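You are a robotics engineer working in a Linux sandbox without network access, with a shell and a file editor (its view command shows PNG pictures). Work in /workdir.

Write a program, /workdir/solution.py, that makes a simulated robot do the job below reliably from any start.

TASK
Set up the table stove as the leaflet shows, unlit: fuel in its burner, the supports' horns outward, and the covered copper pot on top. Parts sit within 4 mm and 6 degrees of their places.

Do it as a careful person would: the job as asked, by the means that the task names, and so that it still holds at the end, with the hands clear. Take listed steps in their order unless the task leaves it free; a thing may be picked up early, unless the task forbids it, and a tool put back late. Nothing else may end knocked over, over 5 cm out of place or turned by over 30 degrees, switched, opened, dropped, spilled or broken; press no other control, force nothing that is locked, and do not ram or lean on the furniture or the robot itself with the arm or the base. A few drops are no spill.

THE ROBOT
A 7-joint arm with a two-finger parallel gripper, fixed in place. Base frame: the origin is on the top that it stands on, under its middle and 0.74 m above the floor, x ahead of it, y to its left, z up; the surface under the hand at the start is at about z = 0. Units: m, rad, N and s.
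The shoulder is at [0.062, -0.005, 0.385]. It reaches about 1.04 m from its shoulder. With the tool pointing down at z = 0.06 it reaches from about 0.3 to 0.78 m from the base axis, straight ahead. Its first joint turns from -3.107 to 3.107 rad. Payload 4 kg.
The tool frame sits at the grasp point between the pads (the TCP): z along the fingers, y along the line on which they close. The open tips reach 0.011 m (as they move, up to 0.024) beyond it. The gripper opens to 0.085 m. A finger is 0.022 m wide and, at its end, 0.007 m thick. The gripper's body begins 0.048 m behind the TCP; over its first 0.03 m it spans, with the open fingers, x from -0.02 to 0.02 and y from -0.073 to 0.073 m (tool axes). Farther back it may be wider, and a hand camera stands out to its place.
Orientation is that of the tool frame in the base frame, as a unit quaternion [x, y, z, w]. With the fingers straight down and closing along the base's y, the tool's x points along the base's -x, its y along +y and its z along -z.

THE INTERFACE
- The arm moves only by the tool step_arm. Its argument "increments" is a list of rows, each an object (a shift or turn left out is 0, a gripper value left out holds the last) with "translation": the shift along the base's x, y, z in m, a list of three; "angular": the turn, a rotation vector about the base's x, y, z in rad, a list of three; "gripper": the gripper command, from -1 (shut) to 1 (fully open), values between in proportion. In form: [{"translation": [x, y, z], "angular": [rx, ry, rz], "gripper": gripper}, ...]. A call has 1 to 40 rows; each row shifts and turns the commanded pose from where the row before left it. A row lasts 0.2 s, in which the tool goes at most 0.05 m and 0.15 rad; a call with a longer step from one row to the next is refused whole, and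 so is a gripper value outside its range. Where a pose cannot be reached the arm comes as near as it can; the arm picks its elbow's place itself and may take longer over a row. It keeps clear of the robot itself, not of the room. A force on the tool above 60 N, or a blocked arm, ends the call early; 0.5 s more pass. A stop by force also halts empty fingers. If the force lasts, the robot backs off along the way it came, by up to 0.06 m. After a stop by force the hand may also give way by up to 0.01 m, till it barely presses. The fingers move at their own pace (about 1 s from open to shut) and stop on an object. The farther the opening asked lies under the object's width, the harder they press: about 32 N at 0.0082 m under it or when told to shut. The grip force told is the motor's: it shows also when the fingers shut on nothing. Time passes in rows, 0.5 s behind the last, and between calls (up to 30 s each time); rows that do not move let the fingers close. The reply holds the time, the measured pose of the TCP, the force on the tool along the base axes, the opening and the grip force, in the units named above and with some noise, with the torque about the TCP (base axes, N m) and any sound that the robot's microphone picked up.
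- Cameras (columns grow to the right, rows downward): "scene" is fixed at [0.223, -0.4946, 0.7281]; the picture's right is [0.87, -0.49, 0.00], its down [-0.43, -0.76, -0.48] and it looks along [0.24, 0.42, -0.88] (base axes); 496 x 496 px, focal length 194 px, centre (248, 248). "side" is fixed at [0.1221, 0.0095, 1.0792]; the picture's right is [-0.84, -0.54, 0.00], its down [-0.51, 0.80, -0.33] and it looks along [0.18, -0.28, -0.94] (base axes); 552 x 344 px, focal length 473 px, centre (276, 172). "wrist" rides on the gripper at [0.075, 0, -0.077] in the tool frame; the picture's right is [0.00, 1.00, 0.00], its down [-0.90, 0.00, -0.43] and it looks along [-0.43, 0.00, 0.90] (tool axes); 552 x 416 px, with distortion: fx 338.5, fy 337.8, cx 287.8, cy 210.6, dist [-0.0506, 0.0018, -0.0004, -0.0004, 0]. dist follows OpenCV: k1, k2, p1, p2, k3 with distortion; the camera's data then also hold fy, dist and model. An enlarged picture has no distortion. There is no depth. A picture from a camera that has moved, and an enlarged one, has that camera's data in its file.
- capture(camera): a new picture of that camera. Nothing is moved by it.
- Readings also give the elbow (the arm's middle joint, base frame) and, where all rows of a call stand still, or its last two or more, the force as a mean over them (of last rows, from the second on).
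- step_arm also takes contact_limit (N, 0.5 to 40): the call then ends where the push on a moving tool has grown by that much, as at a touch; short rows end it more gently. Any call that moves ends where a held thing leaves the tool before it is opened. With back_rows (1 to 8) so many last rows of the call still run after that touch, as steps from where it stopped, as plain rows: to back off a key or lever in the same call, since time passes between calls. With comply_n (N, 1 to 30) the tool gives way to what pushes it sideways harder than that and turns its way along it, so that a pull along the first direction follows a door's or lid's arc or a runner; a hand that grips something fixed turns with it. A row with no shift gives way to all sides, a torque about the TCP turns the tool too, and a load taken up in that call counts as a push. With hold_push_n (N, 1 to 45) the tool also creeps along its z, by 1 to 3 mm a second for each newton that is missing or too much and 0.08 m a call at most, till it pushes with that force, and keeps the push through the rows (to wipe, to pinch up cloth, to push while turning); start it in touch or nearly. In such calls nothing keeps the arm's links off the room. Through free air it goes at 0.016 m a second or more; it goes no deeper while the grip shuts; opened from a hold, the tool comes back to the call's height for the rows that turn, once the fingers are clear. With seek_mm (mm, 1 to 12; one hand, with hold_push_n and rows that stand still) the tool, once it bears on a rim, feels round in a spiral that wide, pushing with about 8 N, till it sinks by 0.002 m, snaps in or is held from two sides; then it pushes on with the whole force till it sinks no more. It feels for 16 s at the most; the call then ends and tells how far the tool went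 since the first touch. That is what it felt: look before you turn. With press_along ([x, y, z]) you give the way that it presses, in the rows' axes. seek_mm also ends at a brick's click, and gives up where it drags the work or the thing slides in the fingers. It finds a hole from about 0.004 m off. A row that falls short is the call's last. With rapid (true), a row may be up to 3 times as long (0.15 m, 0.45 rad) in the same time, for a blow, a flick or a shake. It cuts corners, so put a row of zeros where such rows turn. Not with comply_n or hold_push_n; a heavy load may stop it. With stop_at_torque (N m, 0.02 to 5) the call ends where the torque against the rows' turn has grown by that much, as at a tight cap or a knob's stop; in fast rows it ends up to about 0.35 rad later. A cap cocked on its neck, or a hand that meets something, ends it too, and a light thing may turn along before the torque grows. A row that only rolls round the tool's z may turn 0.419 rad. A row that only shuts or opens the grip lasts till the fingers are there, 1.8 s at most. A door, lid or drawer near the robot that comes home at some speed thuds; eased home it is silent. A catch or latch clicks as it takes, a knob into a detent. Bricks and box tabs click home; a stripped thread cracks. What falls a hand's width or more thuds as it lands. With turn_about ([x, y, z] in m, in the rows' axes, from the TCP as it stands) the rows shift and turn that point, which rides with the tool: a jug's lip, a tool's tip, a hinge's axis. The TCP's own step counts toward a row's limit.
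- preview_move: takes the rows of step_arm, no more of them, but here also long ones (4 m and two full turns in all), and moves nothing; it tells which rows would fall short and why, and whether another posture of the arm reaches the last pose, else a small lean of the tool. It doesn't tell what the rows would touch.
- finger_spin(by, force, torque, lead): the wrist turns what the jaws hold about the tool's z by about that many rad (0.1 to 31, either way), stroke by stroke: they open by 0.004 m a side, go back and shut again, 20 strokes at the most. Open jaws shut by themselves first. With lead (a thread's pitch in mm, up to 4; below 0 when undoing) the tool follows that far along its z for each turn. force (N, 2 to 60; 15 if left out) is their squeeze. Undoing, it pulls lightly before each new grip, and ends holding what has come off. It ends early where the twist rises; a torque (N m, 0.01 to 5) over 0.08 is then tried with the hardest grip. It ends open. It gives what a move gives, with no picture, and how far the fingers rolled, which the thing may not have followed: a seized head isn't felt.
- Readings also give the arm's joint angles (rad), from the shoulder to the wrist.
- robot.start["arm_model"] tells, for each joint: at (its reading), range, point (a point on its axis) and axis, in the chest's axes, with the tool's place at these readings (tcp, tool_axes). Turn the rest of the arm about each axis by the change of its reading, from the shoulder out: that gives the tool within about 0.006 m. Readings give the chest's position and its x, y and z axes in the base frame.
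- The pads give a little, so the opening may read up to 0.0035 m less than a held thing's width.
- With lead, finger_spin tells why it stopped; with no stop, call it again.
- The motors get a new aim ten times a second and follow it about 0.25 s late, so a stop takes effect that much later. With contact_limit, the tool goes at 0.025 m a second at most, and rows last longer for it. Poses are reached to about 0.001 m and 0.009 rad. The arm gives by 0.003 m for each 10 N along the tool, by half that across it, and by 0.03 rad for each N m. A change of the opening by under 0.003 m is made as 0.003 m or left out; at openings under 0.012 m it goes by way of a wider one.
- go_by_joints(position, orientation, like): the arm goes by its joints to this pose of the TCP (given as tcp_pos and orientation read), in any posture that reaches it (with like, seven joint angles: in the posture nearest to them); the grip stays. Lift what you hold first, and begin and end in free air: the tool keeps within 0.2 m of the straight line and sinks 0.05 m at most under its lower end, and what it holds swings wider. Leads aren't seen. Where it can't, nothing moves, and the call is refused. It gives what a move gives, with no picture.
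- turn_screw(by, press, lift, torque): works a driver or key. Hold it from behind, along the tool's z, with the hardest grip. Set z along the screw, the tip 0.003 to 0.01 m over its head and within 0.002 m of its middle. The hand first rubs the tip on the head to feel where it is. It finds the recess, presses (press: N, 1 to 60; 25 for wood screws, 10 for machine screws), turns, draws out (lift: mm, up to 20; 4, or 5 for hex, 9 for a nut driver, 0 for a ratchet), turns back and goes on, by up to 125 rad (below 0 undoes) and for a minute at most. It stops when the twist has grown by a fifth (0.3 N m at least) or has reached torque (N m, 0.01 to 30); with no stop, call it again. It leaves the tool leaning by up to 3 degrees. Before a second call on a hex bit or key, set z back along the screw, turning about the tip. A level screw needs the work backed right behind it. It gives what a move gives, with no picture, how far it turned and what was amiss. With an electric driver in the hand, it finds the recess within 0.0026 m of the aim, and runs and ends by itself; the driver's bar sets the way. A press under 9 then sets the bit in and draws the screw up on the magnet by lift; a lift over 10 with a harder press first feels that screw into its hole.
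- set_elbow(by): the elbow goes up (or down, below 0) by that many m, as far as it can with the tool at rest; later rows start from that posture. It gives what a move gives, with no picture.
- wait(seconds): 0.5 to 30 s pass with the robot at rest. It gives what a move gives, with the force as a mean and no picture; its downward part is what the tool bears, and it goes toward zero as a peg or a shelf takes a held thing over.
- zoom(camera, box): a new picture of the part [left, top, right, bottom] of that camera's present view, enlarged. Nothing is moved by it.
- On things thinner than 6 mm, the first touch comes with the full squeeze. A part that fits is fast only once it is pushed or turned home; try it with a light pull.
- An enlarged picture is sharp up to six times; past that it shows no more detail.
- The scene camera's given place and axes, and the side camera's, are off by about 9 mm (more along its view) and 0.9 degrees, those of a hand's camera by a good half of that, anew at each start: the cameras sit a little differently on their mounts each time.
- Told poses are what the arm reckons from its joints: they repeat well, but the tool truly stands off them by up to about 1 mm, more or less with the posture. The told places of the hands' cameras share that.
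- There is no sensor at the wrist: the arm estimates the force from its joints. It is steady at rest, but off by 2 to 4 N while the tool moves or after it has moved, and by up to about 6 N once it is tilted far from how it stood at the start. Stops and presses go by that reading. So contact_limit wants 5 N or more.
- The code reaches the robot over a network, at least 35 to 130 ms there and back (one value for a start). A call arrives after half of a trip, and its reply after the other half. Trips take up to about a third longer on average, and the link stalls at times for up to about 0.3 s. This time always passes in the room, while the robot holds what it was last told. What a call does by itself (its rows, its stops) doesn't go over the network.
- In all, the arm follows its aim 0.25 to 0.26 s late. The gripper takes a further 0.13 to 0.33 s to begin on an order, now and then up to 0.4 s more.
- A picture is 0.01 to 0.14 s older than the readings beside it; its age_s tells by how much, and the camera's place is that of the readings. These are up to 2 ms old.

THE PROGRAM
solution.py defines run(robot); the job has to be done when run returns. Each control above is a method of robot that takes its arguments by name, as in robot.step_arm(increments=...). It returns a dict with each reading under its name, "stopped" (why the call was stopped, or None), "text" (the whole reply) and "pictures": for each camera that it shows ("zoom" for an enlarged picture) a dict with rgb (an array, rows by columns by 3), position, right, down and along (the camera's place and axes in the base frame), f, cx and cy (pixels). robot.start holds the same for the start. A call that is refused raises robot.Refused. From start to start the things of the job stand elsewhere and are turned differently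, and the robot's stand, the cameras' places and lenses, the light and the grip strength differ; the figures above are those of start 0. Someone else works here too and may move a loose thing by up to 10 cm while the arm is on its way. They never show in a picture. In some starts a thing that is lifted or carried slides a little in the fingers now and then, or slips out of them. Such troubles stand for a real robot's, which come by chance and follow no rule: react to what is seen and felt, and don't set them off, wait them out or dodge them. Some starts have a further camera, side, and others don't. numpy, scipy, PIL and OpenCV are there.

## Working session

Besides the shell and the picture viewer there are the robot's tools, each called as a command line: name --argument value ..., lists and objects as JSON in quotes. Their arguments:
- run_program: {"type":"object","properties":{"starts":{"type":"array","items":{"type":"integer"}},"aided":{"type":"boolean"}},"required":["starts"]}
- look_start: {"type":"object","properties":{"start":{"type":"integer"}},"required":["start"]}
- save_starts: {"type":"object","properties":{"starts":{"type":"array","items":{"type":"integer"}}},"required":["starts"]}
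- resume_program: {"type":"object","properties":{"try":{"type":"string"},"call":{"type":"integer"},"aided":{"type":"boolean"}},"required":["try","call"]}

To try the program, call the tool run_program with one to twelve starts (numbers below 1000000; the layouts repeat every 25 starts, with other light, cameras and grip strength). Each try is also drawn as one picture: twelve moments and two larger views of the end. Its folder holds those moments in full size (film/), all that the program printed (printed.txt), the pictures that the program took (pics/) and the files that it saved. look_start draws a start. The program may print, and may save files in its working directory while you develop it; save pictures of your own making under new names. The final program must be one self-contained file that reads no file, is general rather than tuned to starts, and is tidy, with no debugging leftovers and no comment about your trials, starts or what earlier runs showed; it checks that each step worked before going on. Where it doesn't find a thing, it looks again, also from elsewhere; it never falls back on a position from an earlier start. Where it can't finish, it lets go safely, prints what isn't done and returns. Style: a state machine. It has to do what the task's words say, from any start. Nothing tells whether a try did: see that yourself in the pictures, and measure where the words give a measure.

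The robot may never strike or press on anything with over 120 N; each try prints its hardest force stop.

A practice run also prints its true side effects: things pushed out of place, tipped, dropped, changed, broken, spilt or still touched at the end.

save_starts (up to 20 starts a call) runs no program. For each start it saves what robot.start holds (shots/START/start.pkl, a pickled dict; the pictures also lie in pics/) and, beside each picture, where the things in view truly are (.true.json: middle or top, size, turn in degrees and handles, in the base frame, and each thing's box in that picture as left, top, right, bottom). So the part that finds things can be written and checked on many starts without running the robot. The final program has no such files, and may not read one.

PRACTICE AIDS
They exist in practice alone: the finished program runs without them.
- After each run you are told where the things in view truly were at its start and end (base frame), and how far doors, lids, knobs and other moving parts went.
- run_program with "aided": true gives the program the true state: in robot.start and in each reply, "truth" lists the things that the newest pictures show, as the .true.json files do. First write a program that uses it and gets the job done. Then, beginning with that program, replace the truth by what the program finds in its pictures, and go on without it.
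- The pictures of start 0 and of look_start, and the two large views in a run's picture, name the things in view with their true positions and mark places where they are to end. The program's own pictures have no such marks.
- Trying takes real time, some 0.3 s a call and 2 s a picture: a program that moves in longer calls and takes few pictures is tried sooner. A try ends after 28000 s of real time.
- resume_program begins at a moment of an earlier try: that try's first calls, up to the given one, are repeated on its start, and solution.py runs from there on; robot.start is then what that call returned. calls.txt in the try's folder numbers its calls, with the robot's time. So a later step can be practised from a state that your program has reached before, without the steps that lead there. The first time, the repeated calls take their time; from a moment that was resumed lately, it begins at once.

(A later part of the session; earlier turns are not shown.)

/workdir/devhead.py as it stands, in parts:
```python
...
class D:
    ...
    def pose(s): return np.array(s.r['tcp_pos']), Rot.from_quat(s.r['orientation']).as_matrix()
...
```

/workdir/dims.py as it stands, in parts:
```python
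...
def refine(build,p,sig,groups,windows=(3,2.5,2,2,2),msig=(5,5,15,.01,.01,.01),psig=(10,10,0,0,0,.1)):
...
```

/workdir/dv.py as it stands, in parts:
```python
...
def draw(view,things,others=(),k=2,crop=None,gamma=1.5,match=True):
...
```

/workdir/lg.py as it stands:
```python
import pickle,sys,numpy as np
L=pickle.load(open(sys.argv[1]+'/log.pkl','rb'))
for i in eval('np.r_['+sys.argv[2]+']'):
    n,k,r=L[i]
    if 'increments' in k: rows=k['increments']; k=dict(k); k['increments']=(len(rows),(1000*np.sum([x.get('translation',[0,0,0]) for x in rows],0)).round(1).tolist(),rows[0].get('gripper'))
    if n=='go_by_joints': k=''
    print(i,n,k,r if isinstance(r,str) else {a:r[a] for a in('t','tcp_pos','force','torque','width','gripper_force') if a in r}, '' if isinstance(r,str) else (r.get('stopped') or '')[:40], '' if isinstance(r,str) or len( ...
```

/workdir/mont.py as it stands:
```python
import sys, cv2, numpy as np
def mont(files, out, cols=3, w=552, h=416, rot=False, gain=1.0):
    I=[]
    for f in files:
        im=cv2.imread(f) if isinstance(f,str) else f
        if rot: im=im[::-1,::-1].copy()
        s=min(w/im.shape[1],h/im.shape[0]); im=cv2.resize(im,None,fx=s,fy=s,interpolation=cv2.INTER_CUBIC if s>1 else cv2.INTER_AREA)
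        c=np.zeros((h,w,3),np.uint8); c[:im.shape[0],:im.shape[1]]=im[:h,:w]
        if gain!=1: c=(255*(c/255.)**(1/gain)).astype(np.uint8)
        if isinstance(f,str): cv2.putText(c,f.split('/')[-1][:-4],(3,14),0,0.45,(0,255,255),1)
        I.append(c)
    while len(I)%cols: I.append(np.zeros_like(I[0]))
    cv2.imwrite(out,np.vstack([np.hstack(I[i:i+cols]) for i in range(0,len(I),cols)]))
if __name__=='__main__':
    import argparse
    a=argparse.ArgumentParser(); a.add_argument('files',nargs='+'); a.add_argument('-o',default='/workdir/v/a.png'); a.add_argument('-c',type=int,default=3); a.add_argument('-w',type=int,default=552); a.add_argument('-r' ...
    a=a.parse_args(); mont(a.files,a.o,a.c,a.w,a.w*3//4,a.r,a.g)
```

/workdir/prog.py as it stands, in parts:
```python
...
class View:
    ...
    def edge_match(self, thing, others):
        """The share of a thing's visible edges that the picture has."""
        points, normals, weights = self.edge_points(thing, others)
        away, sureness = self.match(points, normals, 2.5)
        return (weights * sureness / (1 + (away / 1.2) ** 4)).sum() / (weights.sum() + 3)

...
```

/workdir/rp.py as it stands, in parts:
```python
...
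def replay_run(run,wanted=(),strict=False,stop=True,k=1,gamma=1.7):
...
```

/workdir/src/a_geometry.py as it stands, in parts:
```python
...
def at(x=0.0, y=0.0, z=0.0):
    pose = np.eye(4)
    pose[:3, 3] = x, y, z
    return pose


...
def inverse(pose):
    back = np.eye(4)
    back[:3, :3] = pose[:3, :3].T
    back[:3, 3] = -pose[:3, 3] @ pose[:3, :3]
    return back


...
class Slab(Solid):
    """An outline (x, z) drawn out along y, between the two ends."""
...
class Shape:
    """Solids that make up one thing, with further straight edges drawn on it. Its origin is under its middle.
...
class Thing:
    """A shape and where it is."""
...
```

```bash
cd /workdir && python lg.py runs/011_start2 33:39,74:81,94:103,116:120; python lg.py runs/011_start2 100,119 text; tail -5 runs/011_start2/calls.txt; head -5 runs/011_start2/calls.txt; ls runs/011_start2/pics | head -50; cat shots/2/pics/000_scene.true.json 2>/dev/null | head -80
```

```text
33 step_arm {'increments': (3, [-0.5, 0.0, -18.4], None)} {'t': 85.3, 'tcp_pos': [0.4929, -0.0845, 0.0836], 'force': [-1.4, -0.3, 0.0], 'torque': [0.12, -0.34, 0.17], 'width': 0.0496, 'gripper_force': 26.3}  
34 capture {'camera': 'wrist'} {}  
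35 step_arm {'increments': (1, [0.5, 0.1, -6.0], None)} {'t': 86.2, 'tcp_pos': [0.4938, -0.0848, 0.0777], 'force': [2.1, -1.5, 0.8], 'torque': [0.08, 0.19, 0.04], 'width': 0.0496, 'gripper_force': 26.3}  
36 step_arm {'increments': (5, [0.0, 0.0, -14.1], None), 'contact_limit': 7} {'t': 88.1, 'tcp_pos': [0.4936, -0.0846, 0.0666], 'force': [1.0, -1.7, 2.8], 'torque': [0.36, 0.16, 0.33], 'width': 0.0491, 'gripper_force': 26.5} stopped in row 5: the force on the tool  
37 step_arm {'increments': (1, [0, 0, 0], 0.6470588235294117)} {'t': 89.5, 'tcp_pos': [0.4936, -0.0846, 0.0665], 'force': [1.2, -1.7, 2.3], 'torque': [0.35, 0.14, 0.37], 'width': 0.0704, 'gripper_force': 0.1}  
38 step_arm {'increments': (5, [-1.4, -15.0, 68.4], None)} {'t': 91.2, 'tcp_pos': [0.4925, -0.1009, 0.1354], 'force': [-0.2, -1.8, 2.7], 'torque': [0.27, 0.0, 0.08], 'width': 0.0704, 'gripper_force': 0.1}  
74 step_arm {'increments': (1, [0.2, -0.5, -5.7], None)} {'t': 153.8, 'tcp_pos': [0.4946, -0.0831, 0.0996], 'force': [-1.2, -1.9, 3.3], 'torque': [0.31, -0.52, 0.07], 'width': 0.0692, 'gripper_force': 26.4}  
75 step_arm {'increments': (1, [-0.2, 0.6, 0.5], None)} {'t': 154.6, 'tcp_pos': [0.4945, -0.0831, 0.1006], 'force': [-1.0, -1.9, 2.9], 'torque': [0.19, -0.36, 0.08], 'width': 0.0692, 'gripper_force': 26.5}  
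76 step_arm {'increments': (1, [-0.1, 0.6, -0.5], None)} {'t': 155.3, 'tcp_pos': [0.4949, -0.0816, 0.1005], 'force': [0.0, -1.5, 2.2], 'torque': [0.13, -0.36, 0.15], 'width': 0.0692, 'gripper_force': 25.8}  
77 step_arm {'increments': (1, [-0.5, -0.9, -0.4], None)} {'t': 156.1, 'tcp_pos': [0.4934, -0.0826, 0.0996], 'force': [-0.1, -0.5, 1.6], 'torque': [0.08, -0.13, -0.13], 'width': 0.0692, 'gripper_force': 26.8}  
78 step_arm {'increments': (13, [0.0, 0.0, -36.5], None), 'contact_limit': 7} {'t': 159.5, 'tcp_pos': [0.4934, -0.0823, 0.0659], 'force': [-1.8, -2.4, 3.7], 'torque': [0.49, -0.41, 0.14], 'width': 0.0692, 'gripper_force': 26.3} stopped in row 13: the force on the tool 
79 step_arm {'increments': (1, [0, 0, 0], 1.0)} {'t': 160.7, 'tcp_pos': [0.4938, -0.0826, 0.0659], 'force': [-1.8, -0.6, 2.4], 'torque': [0.17, -0.5, 0.05], 'width': 0.0853, 'gripper_force': 0.1}  
80 step_arm {'increments': (5, [5.8, -13.4, 68.5], None)} {'t': 162.3, 'tcp_pos': [0.4999, -0.0965, 0.135], 'force': [0.1, -0.5, 1.8], 'torque': [0.26, -0.19, -0.02], 'width': 0.0853, 'gripper_force': 0.1}  
94 step_arm {'increments': (3, [1.7, -0.5, -17.4], None)} {'t': 185.5, 'tcp_pos': [0.5314, -0.0286, 0.1257], 'force': [0.0, 0.9, 0.6], 'torque': [0.06, -0.18, 0.05], 'width': 0.0321, 'gripper_force': 27.1}  
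95 capture {'camera': 'wrist'} {}  
96 step_arm {'increments': (1, [0.3, -0.3, -5.8], None)} {'t': 186.5, 'tcp_pos': [0.5323, -0.0293, 0.1202], 'force': [0.9, -0.8, 0.7], 'torque': [0.18, -0.07, 0.28], 'width': 0.0321, 'gripper_force': 27.0}  
97 step_arm {'increments': (1, [-0.6, 0.4, -0.3], None)} {'t': 187.2, 'tcp_pos': [0.5316, -0.0287, 0.1198], 'force': [0.3, -1.8, 1.3], 'torque': [0.25, 0.02, 0.12], 'width': 0.0321, 'gripper_force': 27.1}  
98 step_arm {'increments': (1, [0.1, -0.2, 0.1], None)} {'t': 188.0, 'tcp_pos': [0.5317, -0.0287, 0.12], 'force': [0.2, -1.9, 1.4], 'torque': [0.27, 0.0, 0.12], 'width': 0.0321, 'gripper_force': 26.9}  
99 step_arm {'increments': (1, [-0.0, -0.2, -0.1], None)} {'t': 188.8, 'tcp_pos': [0.5317, -0.0288, 0.1201], 'force': [0.1, -2.5, 0.7], 'torque': [0.48, -0.17, 0.14], 'width': 0.0321, 'gripper_force': 26.7}  
100 step_arm {'increments': (8, [0.0, 0.0, -22.7], None), 'contact_limit': 7} {'t': 191.5, 'tcp_pos': [0.5321, -0.0285, 0.0997], 'force': [-0.1, -1.1, 1.9], 'torque': [0.41, -0.23, 0.09], 'width': 0.0321, 'gripper_force': 26.8} stopped in row 8: the force on the tool  
101 step_arm {'increments': (1, [0, 0, 0], 0.12941176470588234)} {'t': 192.9, 'tcp_pos': [0.5315, -0.0291, 0.0996], 'force': [-0.2, -1.0, 1.2], 'torque': [0.24, -0.22, 0.06], 'width': 0.0484, 'gripper_force': 0.1}  
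102 step_arm {'increments': (5, [0.3, 1.1, 70.0], None)} {'t': 194.4, 'tcp_pos': [0.5325, -0.0278, 0.1702], 'force': [0.5, -1.2, 1.3], 'torque': [0.24, -0.15, 0.16], 'width': 0.0484, 'gripper_force': 0.1}  
116 step_arm {'increments': (3, [0.3, -1.4, -16.9], None)} {'t': 216.2, 'tcp_pos': [0.5462, -0.1213, 0.1266], 'force': [0.2, -1.3, 2.0], 'torque': [0.33, -0.04, 0.07], 'width': 0.0321, 'gripper_force': 27.0}  
117 capture {'camera': 'wrist'} {}  
118 step_arm {'increments': (1, [1.2, 1.3, -6.9], None)} {'t': 217.2, 'tcp_pos': [0.5476, -0.1197, 0.1194], 'force': [-1.8, -0.5, 1.1], 'torque': [0.38, -0.48, 0.09], 'width': 0.0321, 'gripper_force': 27.3}  
119 step_arm {'increments': (8, [0.0, 0.0, -22.2], None), 'contact_limit': 7} {'t': 219.3, 'tcp_pos': [0.5488, -0.1198, 0.1047], 'force': [2.8, -0.2, 0.3], 'torque': [0.17, -0.09, 0.11], 'width': 0.0321, 'gripper_force': 26.4} stopped in row 7: the force on the tool  
100 step_arm {'increments': (8, [0.0, 0.0, -22.7], None), 'contact_limit': 7} {'t': 191.5, 'tcp_pos': [0.5321, -0.0285, 0.0997], 'force': [-0.1, -1.1, 1.9], 'torque': [0.41, -0.23, 0.09], 'width': 0.0321, 'gripper_force': 26.8} stopped in row 8: the force on the tool  t: 191.5
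tcp_pos: [0.5321, -0.0285, 0.0997]
orientation: [0.954, -0.299, 0.002, 0.004]
force: [-0.1, -1.1, 1.9]
torque: [0.41, -0.23, 0.09]
width: 0.0321
gripper_force: 26.8
joint angles: [-0.044, 0.808, 0.019, 1.77, -0.009, 0.56, -0.541]
elbow: [0.3642, -0.0188, 0.6749]
joints allow a turn about the tool's z of: [3.491, -4.538]
chest position: [0.0, -0.0, 0.3847]
chest axes: [[1.0, 0.0, 0.0], [0.0, 1.0, 0.0], [0.0, 0.0, 1.0]]
stopped in row 8: the force on the tool changed by as much as was asked; the commanded pose now lies on the row's line, as far along as the tool got
119 step_arm {'increments': (8, [0.0, 0.0, -22.2], None), 'contact_limit': 7} {'t': 219.3, 'tcp_pos': [0.5488, -0.1198, 0.1047], 'force': [2.8, -0.2, 0.3], 'torque': [0.17, -0.09, 0.11], 'width': 0.0321, 'gripper_force': 26.4} stopped in row 7: the force on the tool  t: 219.3
tcp_pos: [0.5488, -0.1198, 0.1047]
orientation: [-0.462, 0.887, 0.007, -0.006]
force: [2.8, -0.2, 0.3]
torque: [0.17, -0.09, 0.11]
width: 0.0321
gripper_force: 26.4
joint angles: [-0.232, 0.85, 0.019, 1.632, -0.028, 0.679, -1.915]
elbow: [0.3659, -0.078, 0.663]
joints allow a turn about the tool's z of: [1.92, -5.934]
chest position: [0.0, -0.0, 0.3847]
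chest axes: [[1.0, 0.0, 0.0], [0.0, 1.0, 0.0], [0.0, 0.0, 1.0]]
stopped in row 7: the force on the tool changed by as much as was asked; the commanded pose now lies on the row's line, as far along as the tool got
115 214.6 s capture
116 216.2 s step_arm
117 216.2 s capture
118 217.2 s step_arm
119 219.3 s step_arm
1 2.1 s go_by_joints
2 3.9 s go_by_joints
3 4.0 s capture
4 4.1 s capture
5 4.2 s capture
000_scene.json
000_scene.png
000_side.json
000_side.png
000_wrist.json
000_wrist.png
003_wrist.json
003_wrist.png
004_scene.json
004_scene.png
005_side.json
005_side.png
007_wrist.json
007_wrist.png
009_wrist.json
009_wrist.png
012_wrist.json
012_wrist.png
015_wrist.json
015_wrist.png
018_wrist.json
018_wrist.png
021_wrist.json
021_wrist.png
024_wrist.json
024_wrist.png
030_wrist.json
030_wrist.png
036_wrist.json
036_wrist.png
040_wrist.json
040_wrist.png
042_wrist.json
042_wrist.png
048_wrist.json
048_wrist.png
053_wrist.json
053_wrist.png
059_wrist.json
059_wrist.png
062_wrist.json
062_wrist.png
065_wrist.json
065_wrist.png
072_wrist.json
072_wrist.png
077_wrist.json
077_wrist.png
083_wrist.json
083_wrist.png
{"time_s": 0.0, "things": [{"name": "stove base", "centre": [0.494, -0.082, 0.021], "size": [0.19, 0.19, 0.041], "yaw": -35.0, "tilt": 0, "foot_top_z": [0.0, 0.041], "box": [226, 220, 286, 260]}, {"name": "fuel cup", "centre": [0.389, -0.247, 0.012], "size": [0.05, 0.05, 0.024], "yaw": -166.0, "tilt": 0, "foot_top_z": [0.0, 0.024], "box": [292, 224, 305, 235]}, {"name": "fuel block", "centre": [0.254, -0.243, 0.014], "size": [0.037, 0.037, 0.027], "yaw": -93.0, "tilt": 0, "foot_top_z": [0.0, 0.027], "box": [323, 237, 334, 248]}, {"name": "flame spreader", "centre": [0.446, 0.184, 0.026], "size": [0.07, 0.07, 0.052], "yaw": -9.0, "tilt": 0, "foot_top_z": [0.0, 0.052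], "box": [203, 271, 226, 295]}, {"name": "pot support", "centre": [0.535, -0.304, 0.05], "size": [0.032, 0.008, 0.088], "yaw": 59.0, "tilt": 0, "foot_top_z": [0.007, 0.094], "box": [274, 196, 282, 211]}, {"name": "pot support", "centre": [0.571, -0.326, 0.05], "size": [0.032, 0.008, 0.088], "yaw": 59.0, "tilt": 0, "foot_top_z": [0.007, 0.094], "box": [270, 192, 278, 207]}, {"name": "pot support", "centre": [0.607, -0.348, 0.05], "size": [0.032, 0.008, 0.088], "yaw": 59.0, "tilt": 0, "foot_top_z": [0.007, 0.094], "box": [266, 188, 274, 203]}, {"name": "pot support", "centre": [0.643, -0.37, 0.05], "size": [0.032, 0.008, 0.088], "yaw": 59.0, "tilt": 0, "foot_top_z": [0.007, 0.094], "box": [263, 185, 270, 199]}, {"name": "trivet ring", "centre": [0.296, 0.027, 0.007], "size": [0.14, 0.14, 0.014], "yaw": -39.0, "tilt": 0, "foot_top_z": [0.0, 0.014], "box": [260, 263, 303, 297]}, {"name": "copper pot", "centre": [0.717, -0.244, 0.028], "size": [0.208, 0.148, 0.056], "yaw": -38.0, "tilt": 0, "foot_top_z": [0.0, 0.056], "box": [223, 188, 254, 212]}, {"name": "wooden pot lid", "centre": [0.221, 0.237, 0.017], "size": [0.152, 0.152, 0.034], "yaw": 21.0, "tilt": 0, "foot_top_z": [0.0, 0.034], "box": [233, 313, 292, 370]}, {"name": "support holder", "centre": [0.589, -0.338, 0.011], "size": [0.17, 0.06, 0.022], "yaw": -31.0, "tilt": 0, "foot_top_z": [0.0, 0.022], "box": [259, 197, 285, 218]}]}
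```

View /workdir/runs/011_start2/film.png

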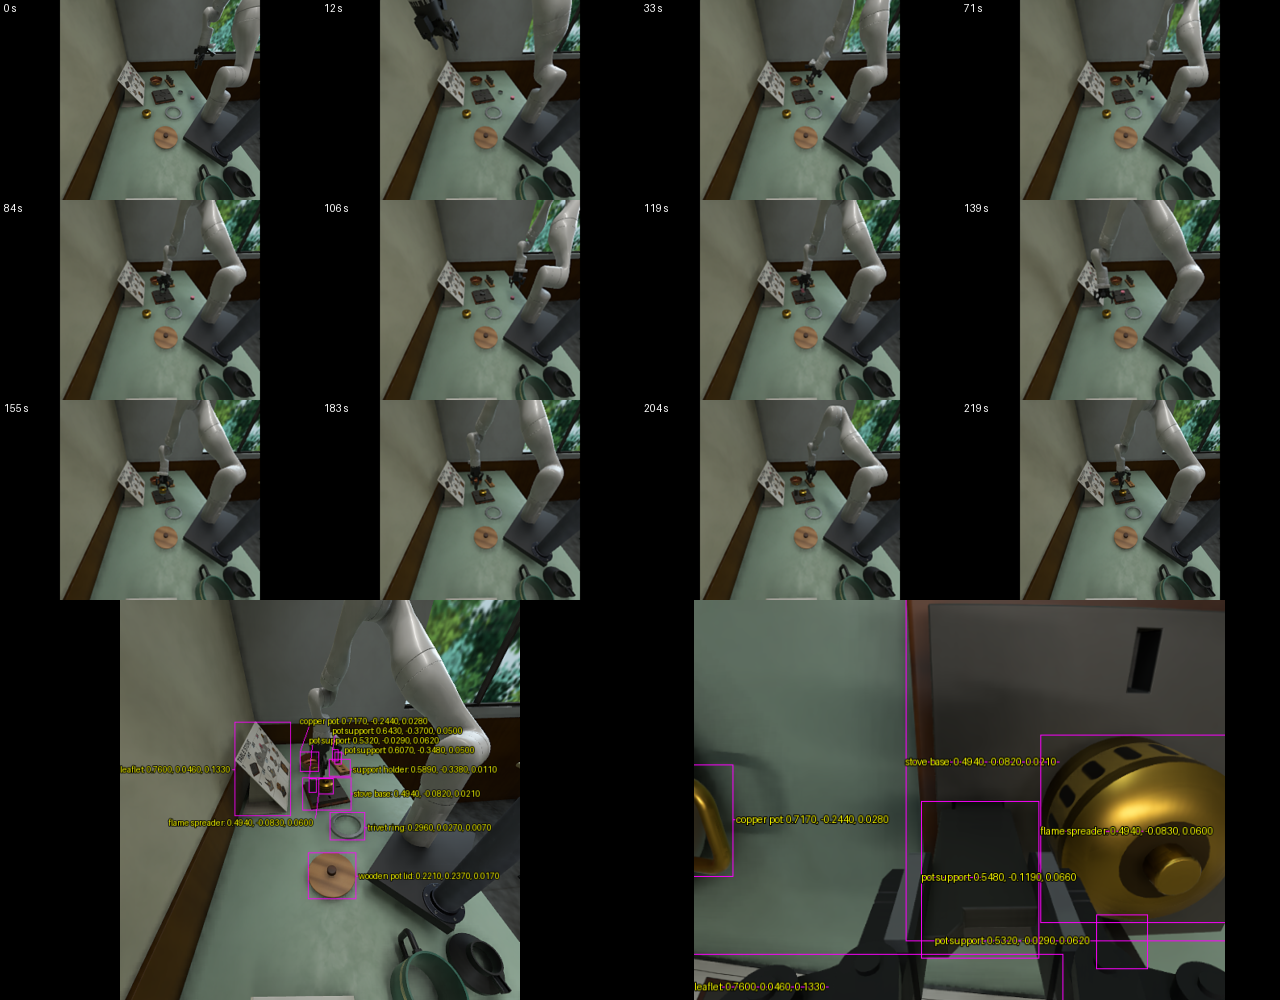

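```bash
cd /workdir && python - <<'E'
import json,glob
for s in range(25):
    Y={}
    for f in glob.glob(f'shots/{s}/pics/*.true.json'):
        for t in json.load(open(f))['things']:
            if t['name']=='pot support': Y[tuple(t['centre'])]=t['yaw']
            if t['name']=='support holder': h=t['yaw']
    print(s,h,list(Y.values()),end=' | ')
E
cat > t.py <<'E'
from rp import *
import dims
G=[]
for i in (89,93,95,111,115,117):
    job,ims,log=replay_run('runs/011_start2',[i])
    v=job.views[-1]
    G.append(dict(views=[v],pose=job.part.pose.copy(),mount=job.mount.copy(),others=[],msig=[1e-6]*6,psig=(1,1,.7,.02,.01,.02)))
pickle.dump(G,open('sup.pkl','wb'))
E
time python t.py
```

```text
fuel cup: in place
fuel block: in place
flame spreader: in place
replay ends: done
fuel cup: in place
fuel block: in place
flame spreader: in place
replay ends: done
fuel cup: in place
fuel block: in place
flame spreader: in place
replay ends: done
fuel cup: in place
fuel block: in place
flame spreader: in place
pot support: in place
replay ends: done
fuel cup: in place
fuel block: in place
flame spreader: in place
pot support: in place
replay ends: done
fuel cup: in place
fuel block: in place
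flame spreader: in place
pot support: in place
replay ends: doneTraceback (most recent call last):
  File "<stdin>", line 8, in <module>
NameError: name 'h' is not defined

real	5m20.115s
user	5m19.527s
sys	0m0.640s
```

```bash
cd /workdir && python - <<'E'
import json,glob
for s in range(25):
    Y={};h=None
    for f in glob.glob(f'shots/{s}/pics/*.true.json'):
        for t in json.load(open(f))['things']:
            if t['name']=='pot support': Y[tuple(t['centre'])]=t['yaw']
            if t['name']=='support holder': h=t['yaw']
    print(s,h,list(Y.values()),end=' | ')
E
cat > t.py <<'E'
from dv import *
import dims
G=pickle.load(open('sup.pkl','rb'))
def build(p):
    a,t,w,sh,top,h1,h2,hz,y=p
    return Shape('s',2*np.pi,[Slab('iron',[(-a,0),(a,0),(a,t),(w,t),(w,top),(h2,top),(h1,hz),(h1,sh),(-w,sh),(-w,t),(-a,t)],(-y,y))])
p=dims.refine(build,[10.7,15.5,15.6,78,88,5.5,9.4,84,3.7],[1,1,1,.5,.3,1,1,2,1],G,windows=(4,3,2.5,2,2,2))
S=build(p)
for g in G: print(g['views'][0].edge_match(Thing(S,g['pose']),[]), (inverse(g['views'][0].tool)@g['pose'])[:3,3])
mont([draw(g['views'][0],[Thing(S,g['pose'])],k=4,crop=40,gamma=2.2) for g in G],'v/a.png',3,560,700)
E
python t.py
```

```text
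0 None [-92.0, -92.0, -92.0, -92.0] | 1 -171.0 [-81.0, -81.0, -81.0, -81.0] | 2 -31.0 [59.0, 59.0, 59.0, 59.0] | 3 -59.0 [31.0, 31.0, 31.0, 31.0] | 4 None [89.0, 89.0, 89.0, 89.0] | 5 None [-19.0, -19.0, -19.0, -19.0] | 6 -65.0 [25.0, 25.0, 25.0, 25.0] | 7 15.0 [105.0, 105.0, 105.0, 105.0] | 8 None [119.0, 119.0, 119.0, 119.0] | 9 None [-32.0, -32.0, -32.0, -32.0] | 10 -96.0 [-6.0, -6.0, -6.0, -6.0] | 11 None [24.0, 24.0, 24.0, 24.0] | 12 25.0 [115.0, 115.0, 115.0, 115.0] | 13 -11.0 [79.0, 79.0, 79.0, 79.0] | 14 127.0 [-143.0, -143.0, -143.0, -143.0] | 15 130.0 [-140.0, -140.0, -140.0, -140.0] | 16 None [76.0, 76.0, 76.0, 76.0] | 17 None [4.0, 4.0, 4.0, 4.0] | 18 -76.0 [14.0, 14.0, 14.0, 14.0] | 19 None [-8.0, -8.0, -8.0, -8.0] | 20 7.0 [97.0, 97.0, 97.0, 97.0] | 21 None [15.0, 15.0, 15.0, 15.0] | 22 None [52.0, 52.0, 52.0, 52.0] | 23 None [60.0, 60.0, 60.0, 60.0] | 24 13.0 [103.0, 103.0, 103.0, 103.0] | [11.03 16.3  15.4  78.24 88.18  5.49  9.52 83.13  3.58] 
+- [0.14 0.34 0.06 0.24 0.23 0.08 0.11 0.3  0.05] med 0.397
0.7239133043898358 [ 0.03 -0.87 82.42]
0.6572953672288931 [-0.96 -0.63 81.56]
0.649006893587938 [-0.61 -0.63 82.13]
0.6595754400683734 [ 0.06 -0.7  82.52]
0.6353435279846995 [ 0.75 -0.08 82.53]
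0.6298424812694867 [ 1.08 -0.94 79.96]
```

View /workdir/v/a.png

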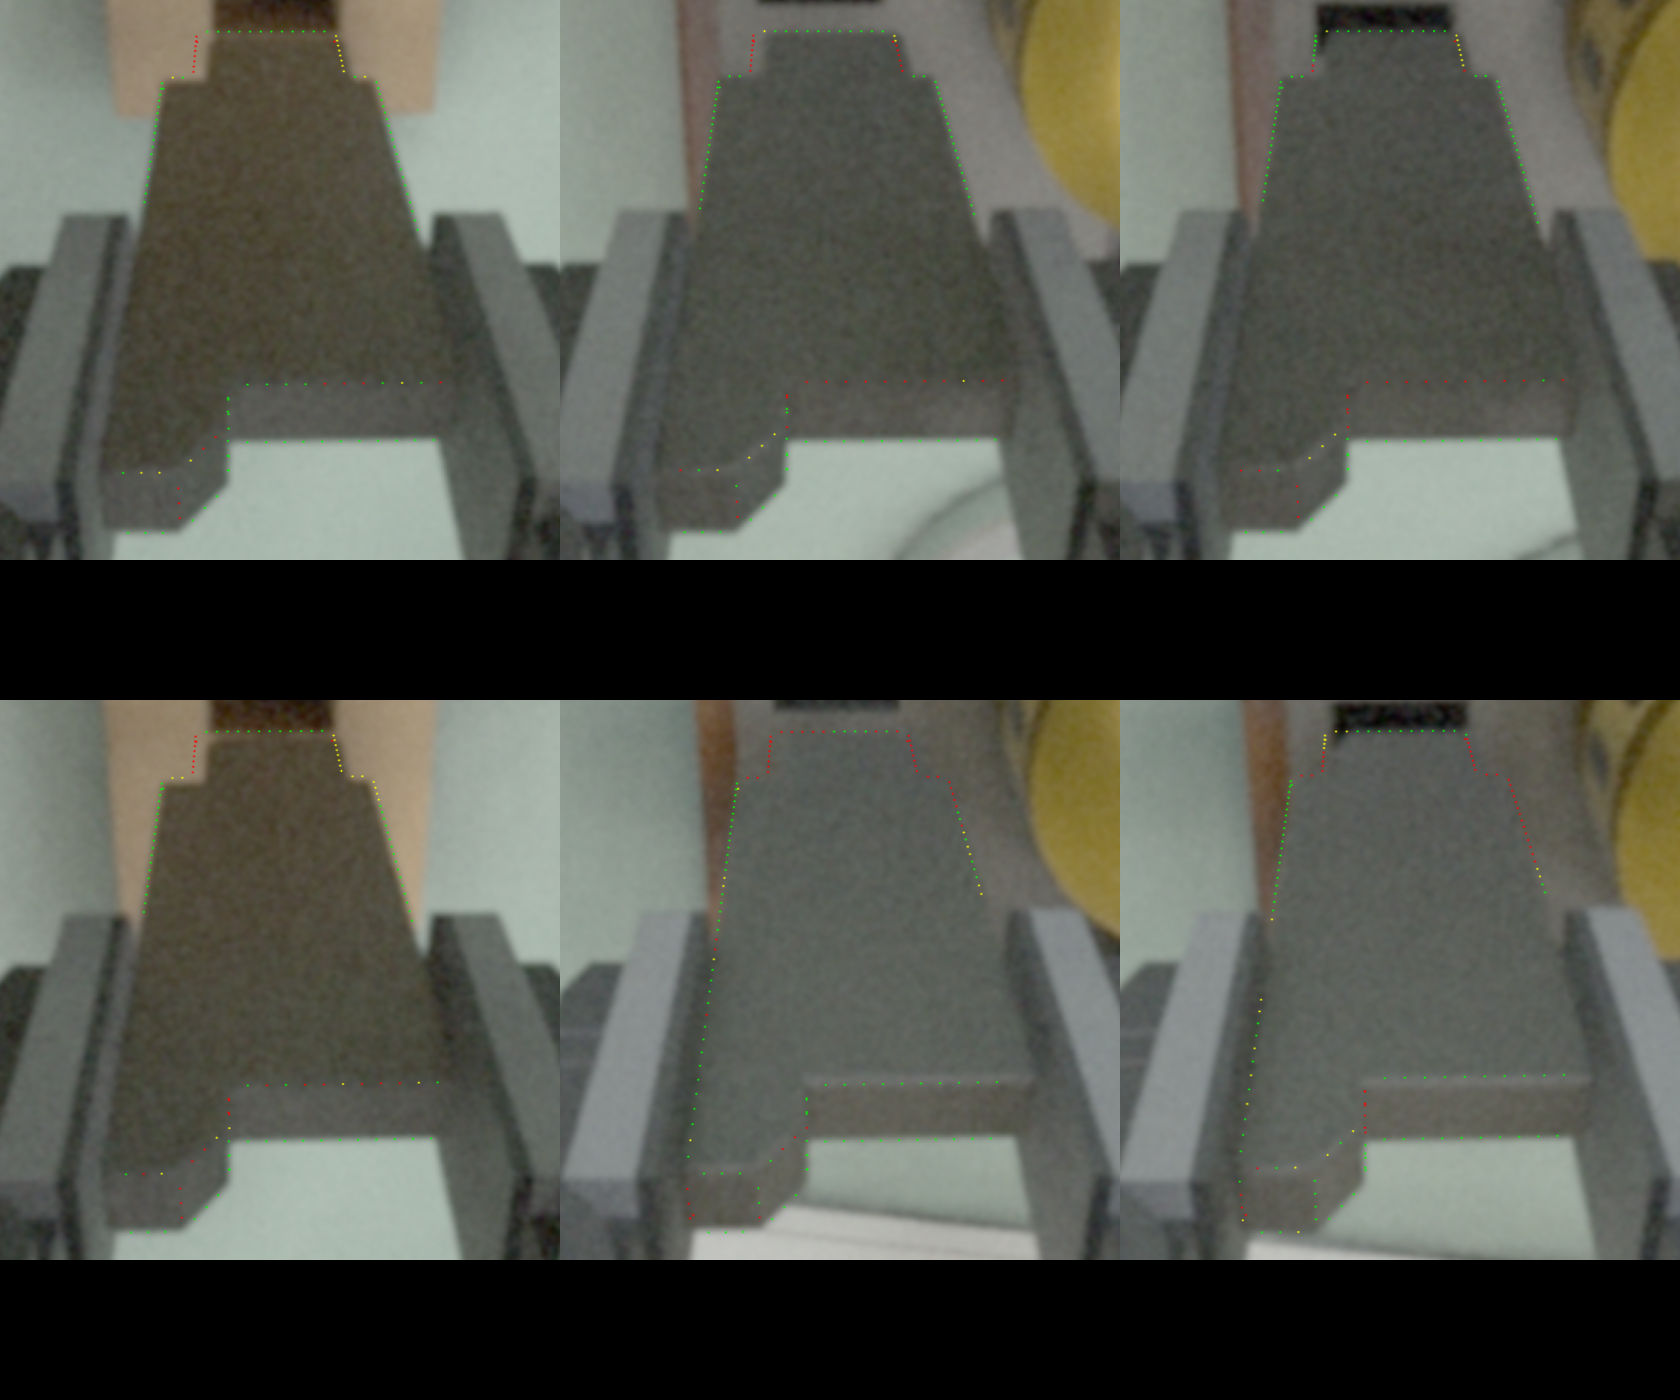

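```bash
cd /workdir && cat > t.py <<'E'
from dv import *
import dims
G=pickle.load(open('sup.pkl','rb'))
G=[G[i] for i in (0,1,3,4)]
def build(p):
    a,b,t,w,sh,top,h1,h2,hz,y=p
    return Shape('s',2*np.pi,[Slab('iron',[(-a,0),(b,0),(b,t),(w,t),(w,top),(h2,top),(h1,hz),(h1,sh),(-w,sh),(-w,t),(-a,t)],(-y,y))])
for g in G: g['psig']=(1,1,.3,.02,.01,.02)
p=dims.refine(build,[10.5,9,16,15.6,78,88,5.5,9.4,83,3.7],[1,1,1,1,.5,.3,1,1,2,1],G,windows=(4,3,2.5,2,2,2))
S=build(p)
for g in G: print(g['views'][0].edge_match(Thing(S,g['pose']),[]), (inverse(g['views'][0].tool)@g['pose'])[:3,3])
mont([draw(g['views'][0],[Thing(S,g['pose'])],k=4,crop=40,gamma=2.2) for g in G],'v/a.png',2,560,560)
E
python t.py
```

```text
[12.19  9.06 17.2  15.27 78.56 88.35  5.45  9.47 83.45  3.42] 
+- [0.1  0.1  0.35 0.05 0.25 0.23 0.09 0.14 0.32 0.05] med 0.252
0.8072131278230362 [ 0.48 -0.99 81.64]
0.7206120425646869 [-0.47 -0.67 80.85]
0.7763062104035514 [ 0.31 -0.9  82.18]
0.6543967220727505 [ 1.05 -0.2  82.06]
```

```bash
cd /workdir && python - <<'E'
import json,glob,numpy as np
o=[]
for s in range(25):
    Y={};h=None
    for f in glob.glob(f'shots/{s}/pics/*.true.json'):
        for t in json.load(open(f))['things']:
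            if t['name']=='pot support': Y[tuple(t['centre'])]=t['yaw']
            if t['name']=='support holder': h=t['centre']
    if h and len(Y)==4:
        a=np.radians(list(Y.values())[0]); d=(np.mean(list(Y),0)-h)*1000; o.append(d[:2]@[np.cos(a),np.sin(a)])
print(np.round(o,1),np.mean(o))
E
```

```text
[1.3 0.9 0.4 1.3 0.7 1.  1.4 0.8 1.2 0.5 1.6 0.7 0.6] 0.9674676266475272
```

View /workdir/v/a.png

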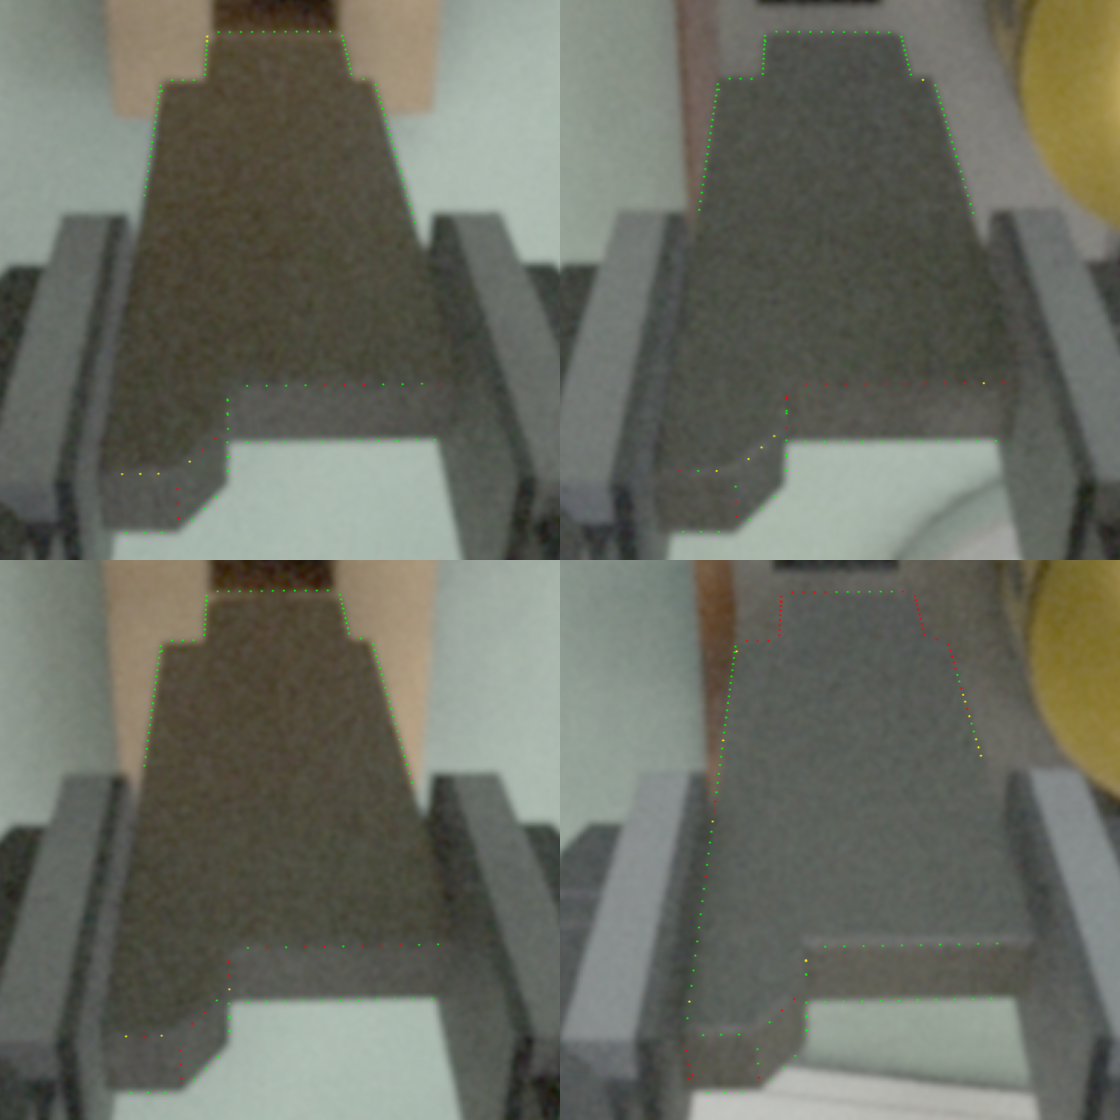

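```bash
cd /workdir && cat > t.py <<'E'
from dv import *
import dims
G=pickle.load(open('sup.pkl','rb'))
G=[G[i] for i in (0,1,3,4)]
def build(p):
    a,t,w1,w2,w3,w4,sh,top,h1,h2,hz,y=p
    return Shape('s',2*np.pi,[Slab('iron',[(-a-1,0),(a-1,0),(a-1,t),(w1,t),(w2,top),(h2,top),(h1,hz),(h1,sh),(-w3,sh),(-w4,t),(-a-1,t)],(-y,y))])
for g in G: g['psig']=(1,1,.2,.02,.005,.02); g['pose']=g['pose']@at(-.5)
p=dims.refine(build,[10.7,16.5,15.8,15.8,15.7,14.7,78,88,6,10,83,3.6],[1,1,1,.3,.3,1,.3,.3,1,1,2,1],G,windows=(4,3,2.5,2,2,2))
S=build(p)
for g in G: print(g['views'][0].edge_match(Thing(S,g['pose']),[]), (inverse(g['views'][0].tool)@g['pose']@at(z=68))[:3,3], (inverse(g['views'][0].tool)@g['pose'])[:3,3])
E
python t.py
```

```text
[10.63 17.31 15.8  15.57 15.44 14.61 78.05 87.94  5.65  9.69 82.94  3.46] 
+- [0.06 0.3  0.09 0.17 0.19 0.11 0.21 0.2  0.14 0.19 0.3  0.04] med 0.242
0.8056651001221342 [ 0.15  0.09 13.67] [ 0.5  -0.36 81.67]
0.7071178498022591 [ 0.01  0.39 13.  ] [-0.58  0.02 81.  ]
0.7788333721304078 [-0.86  0.33 14.14] [ 0.27 -0.29 82.12]
0.6358948710397823 [ 0.2   1.56 14.32] [ 0.91  0.43 82.3 ]
```

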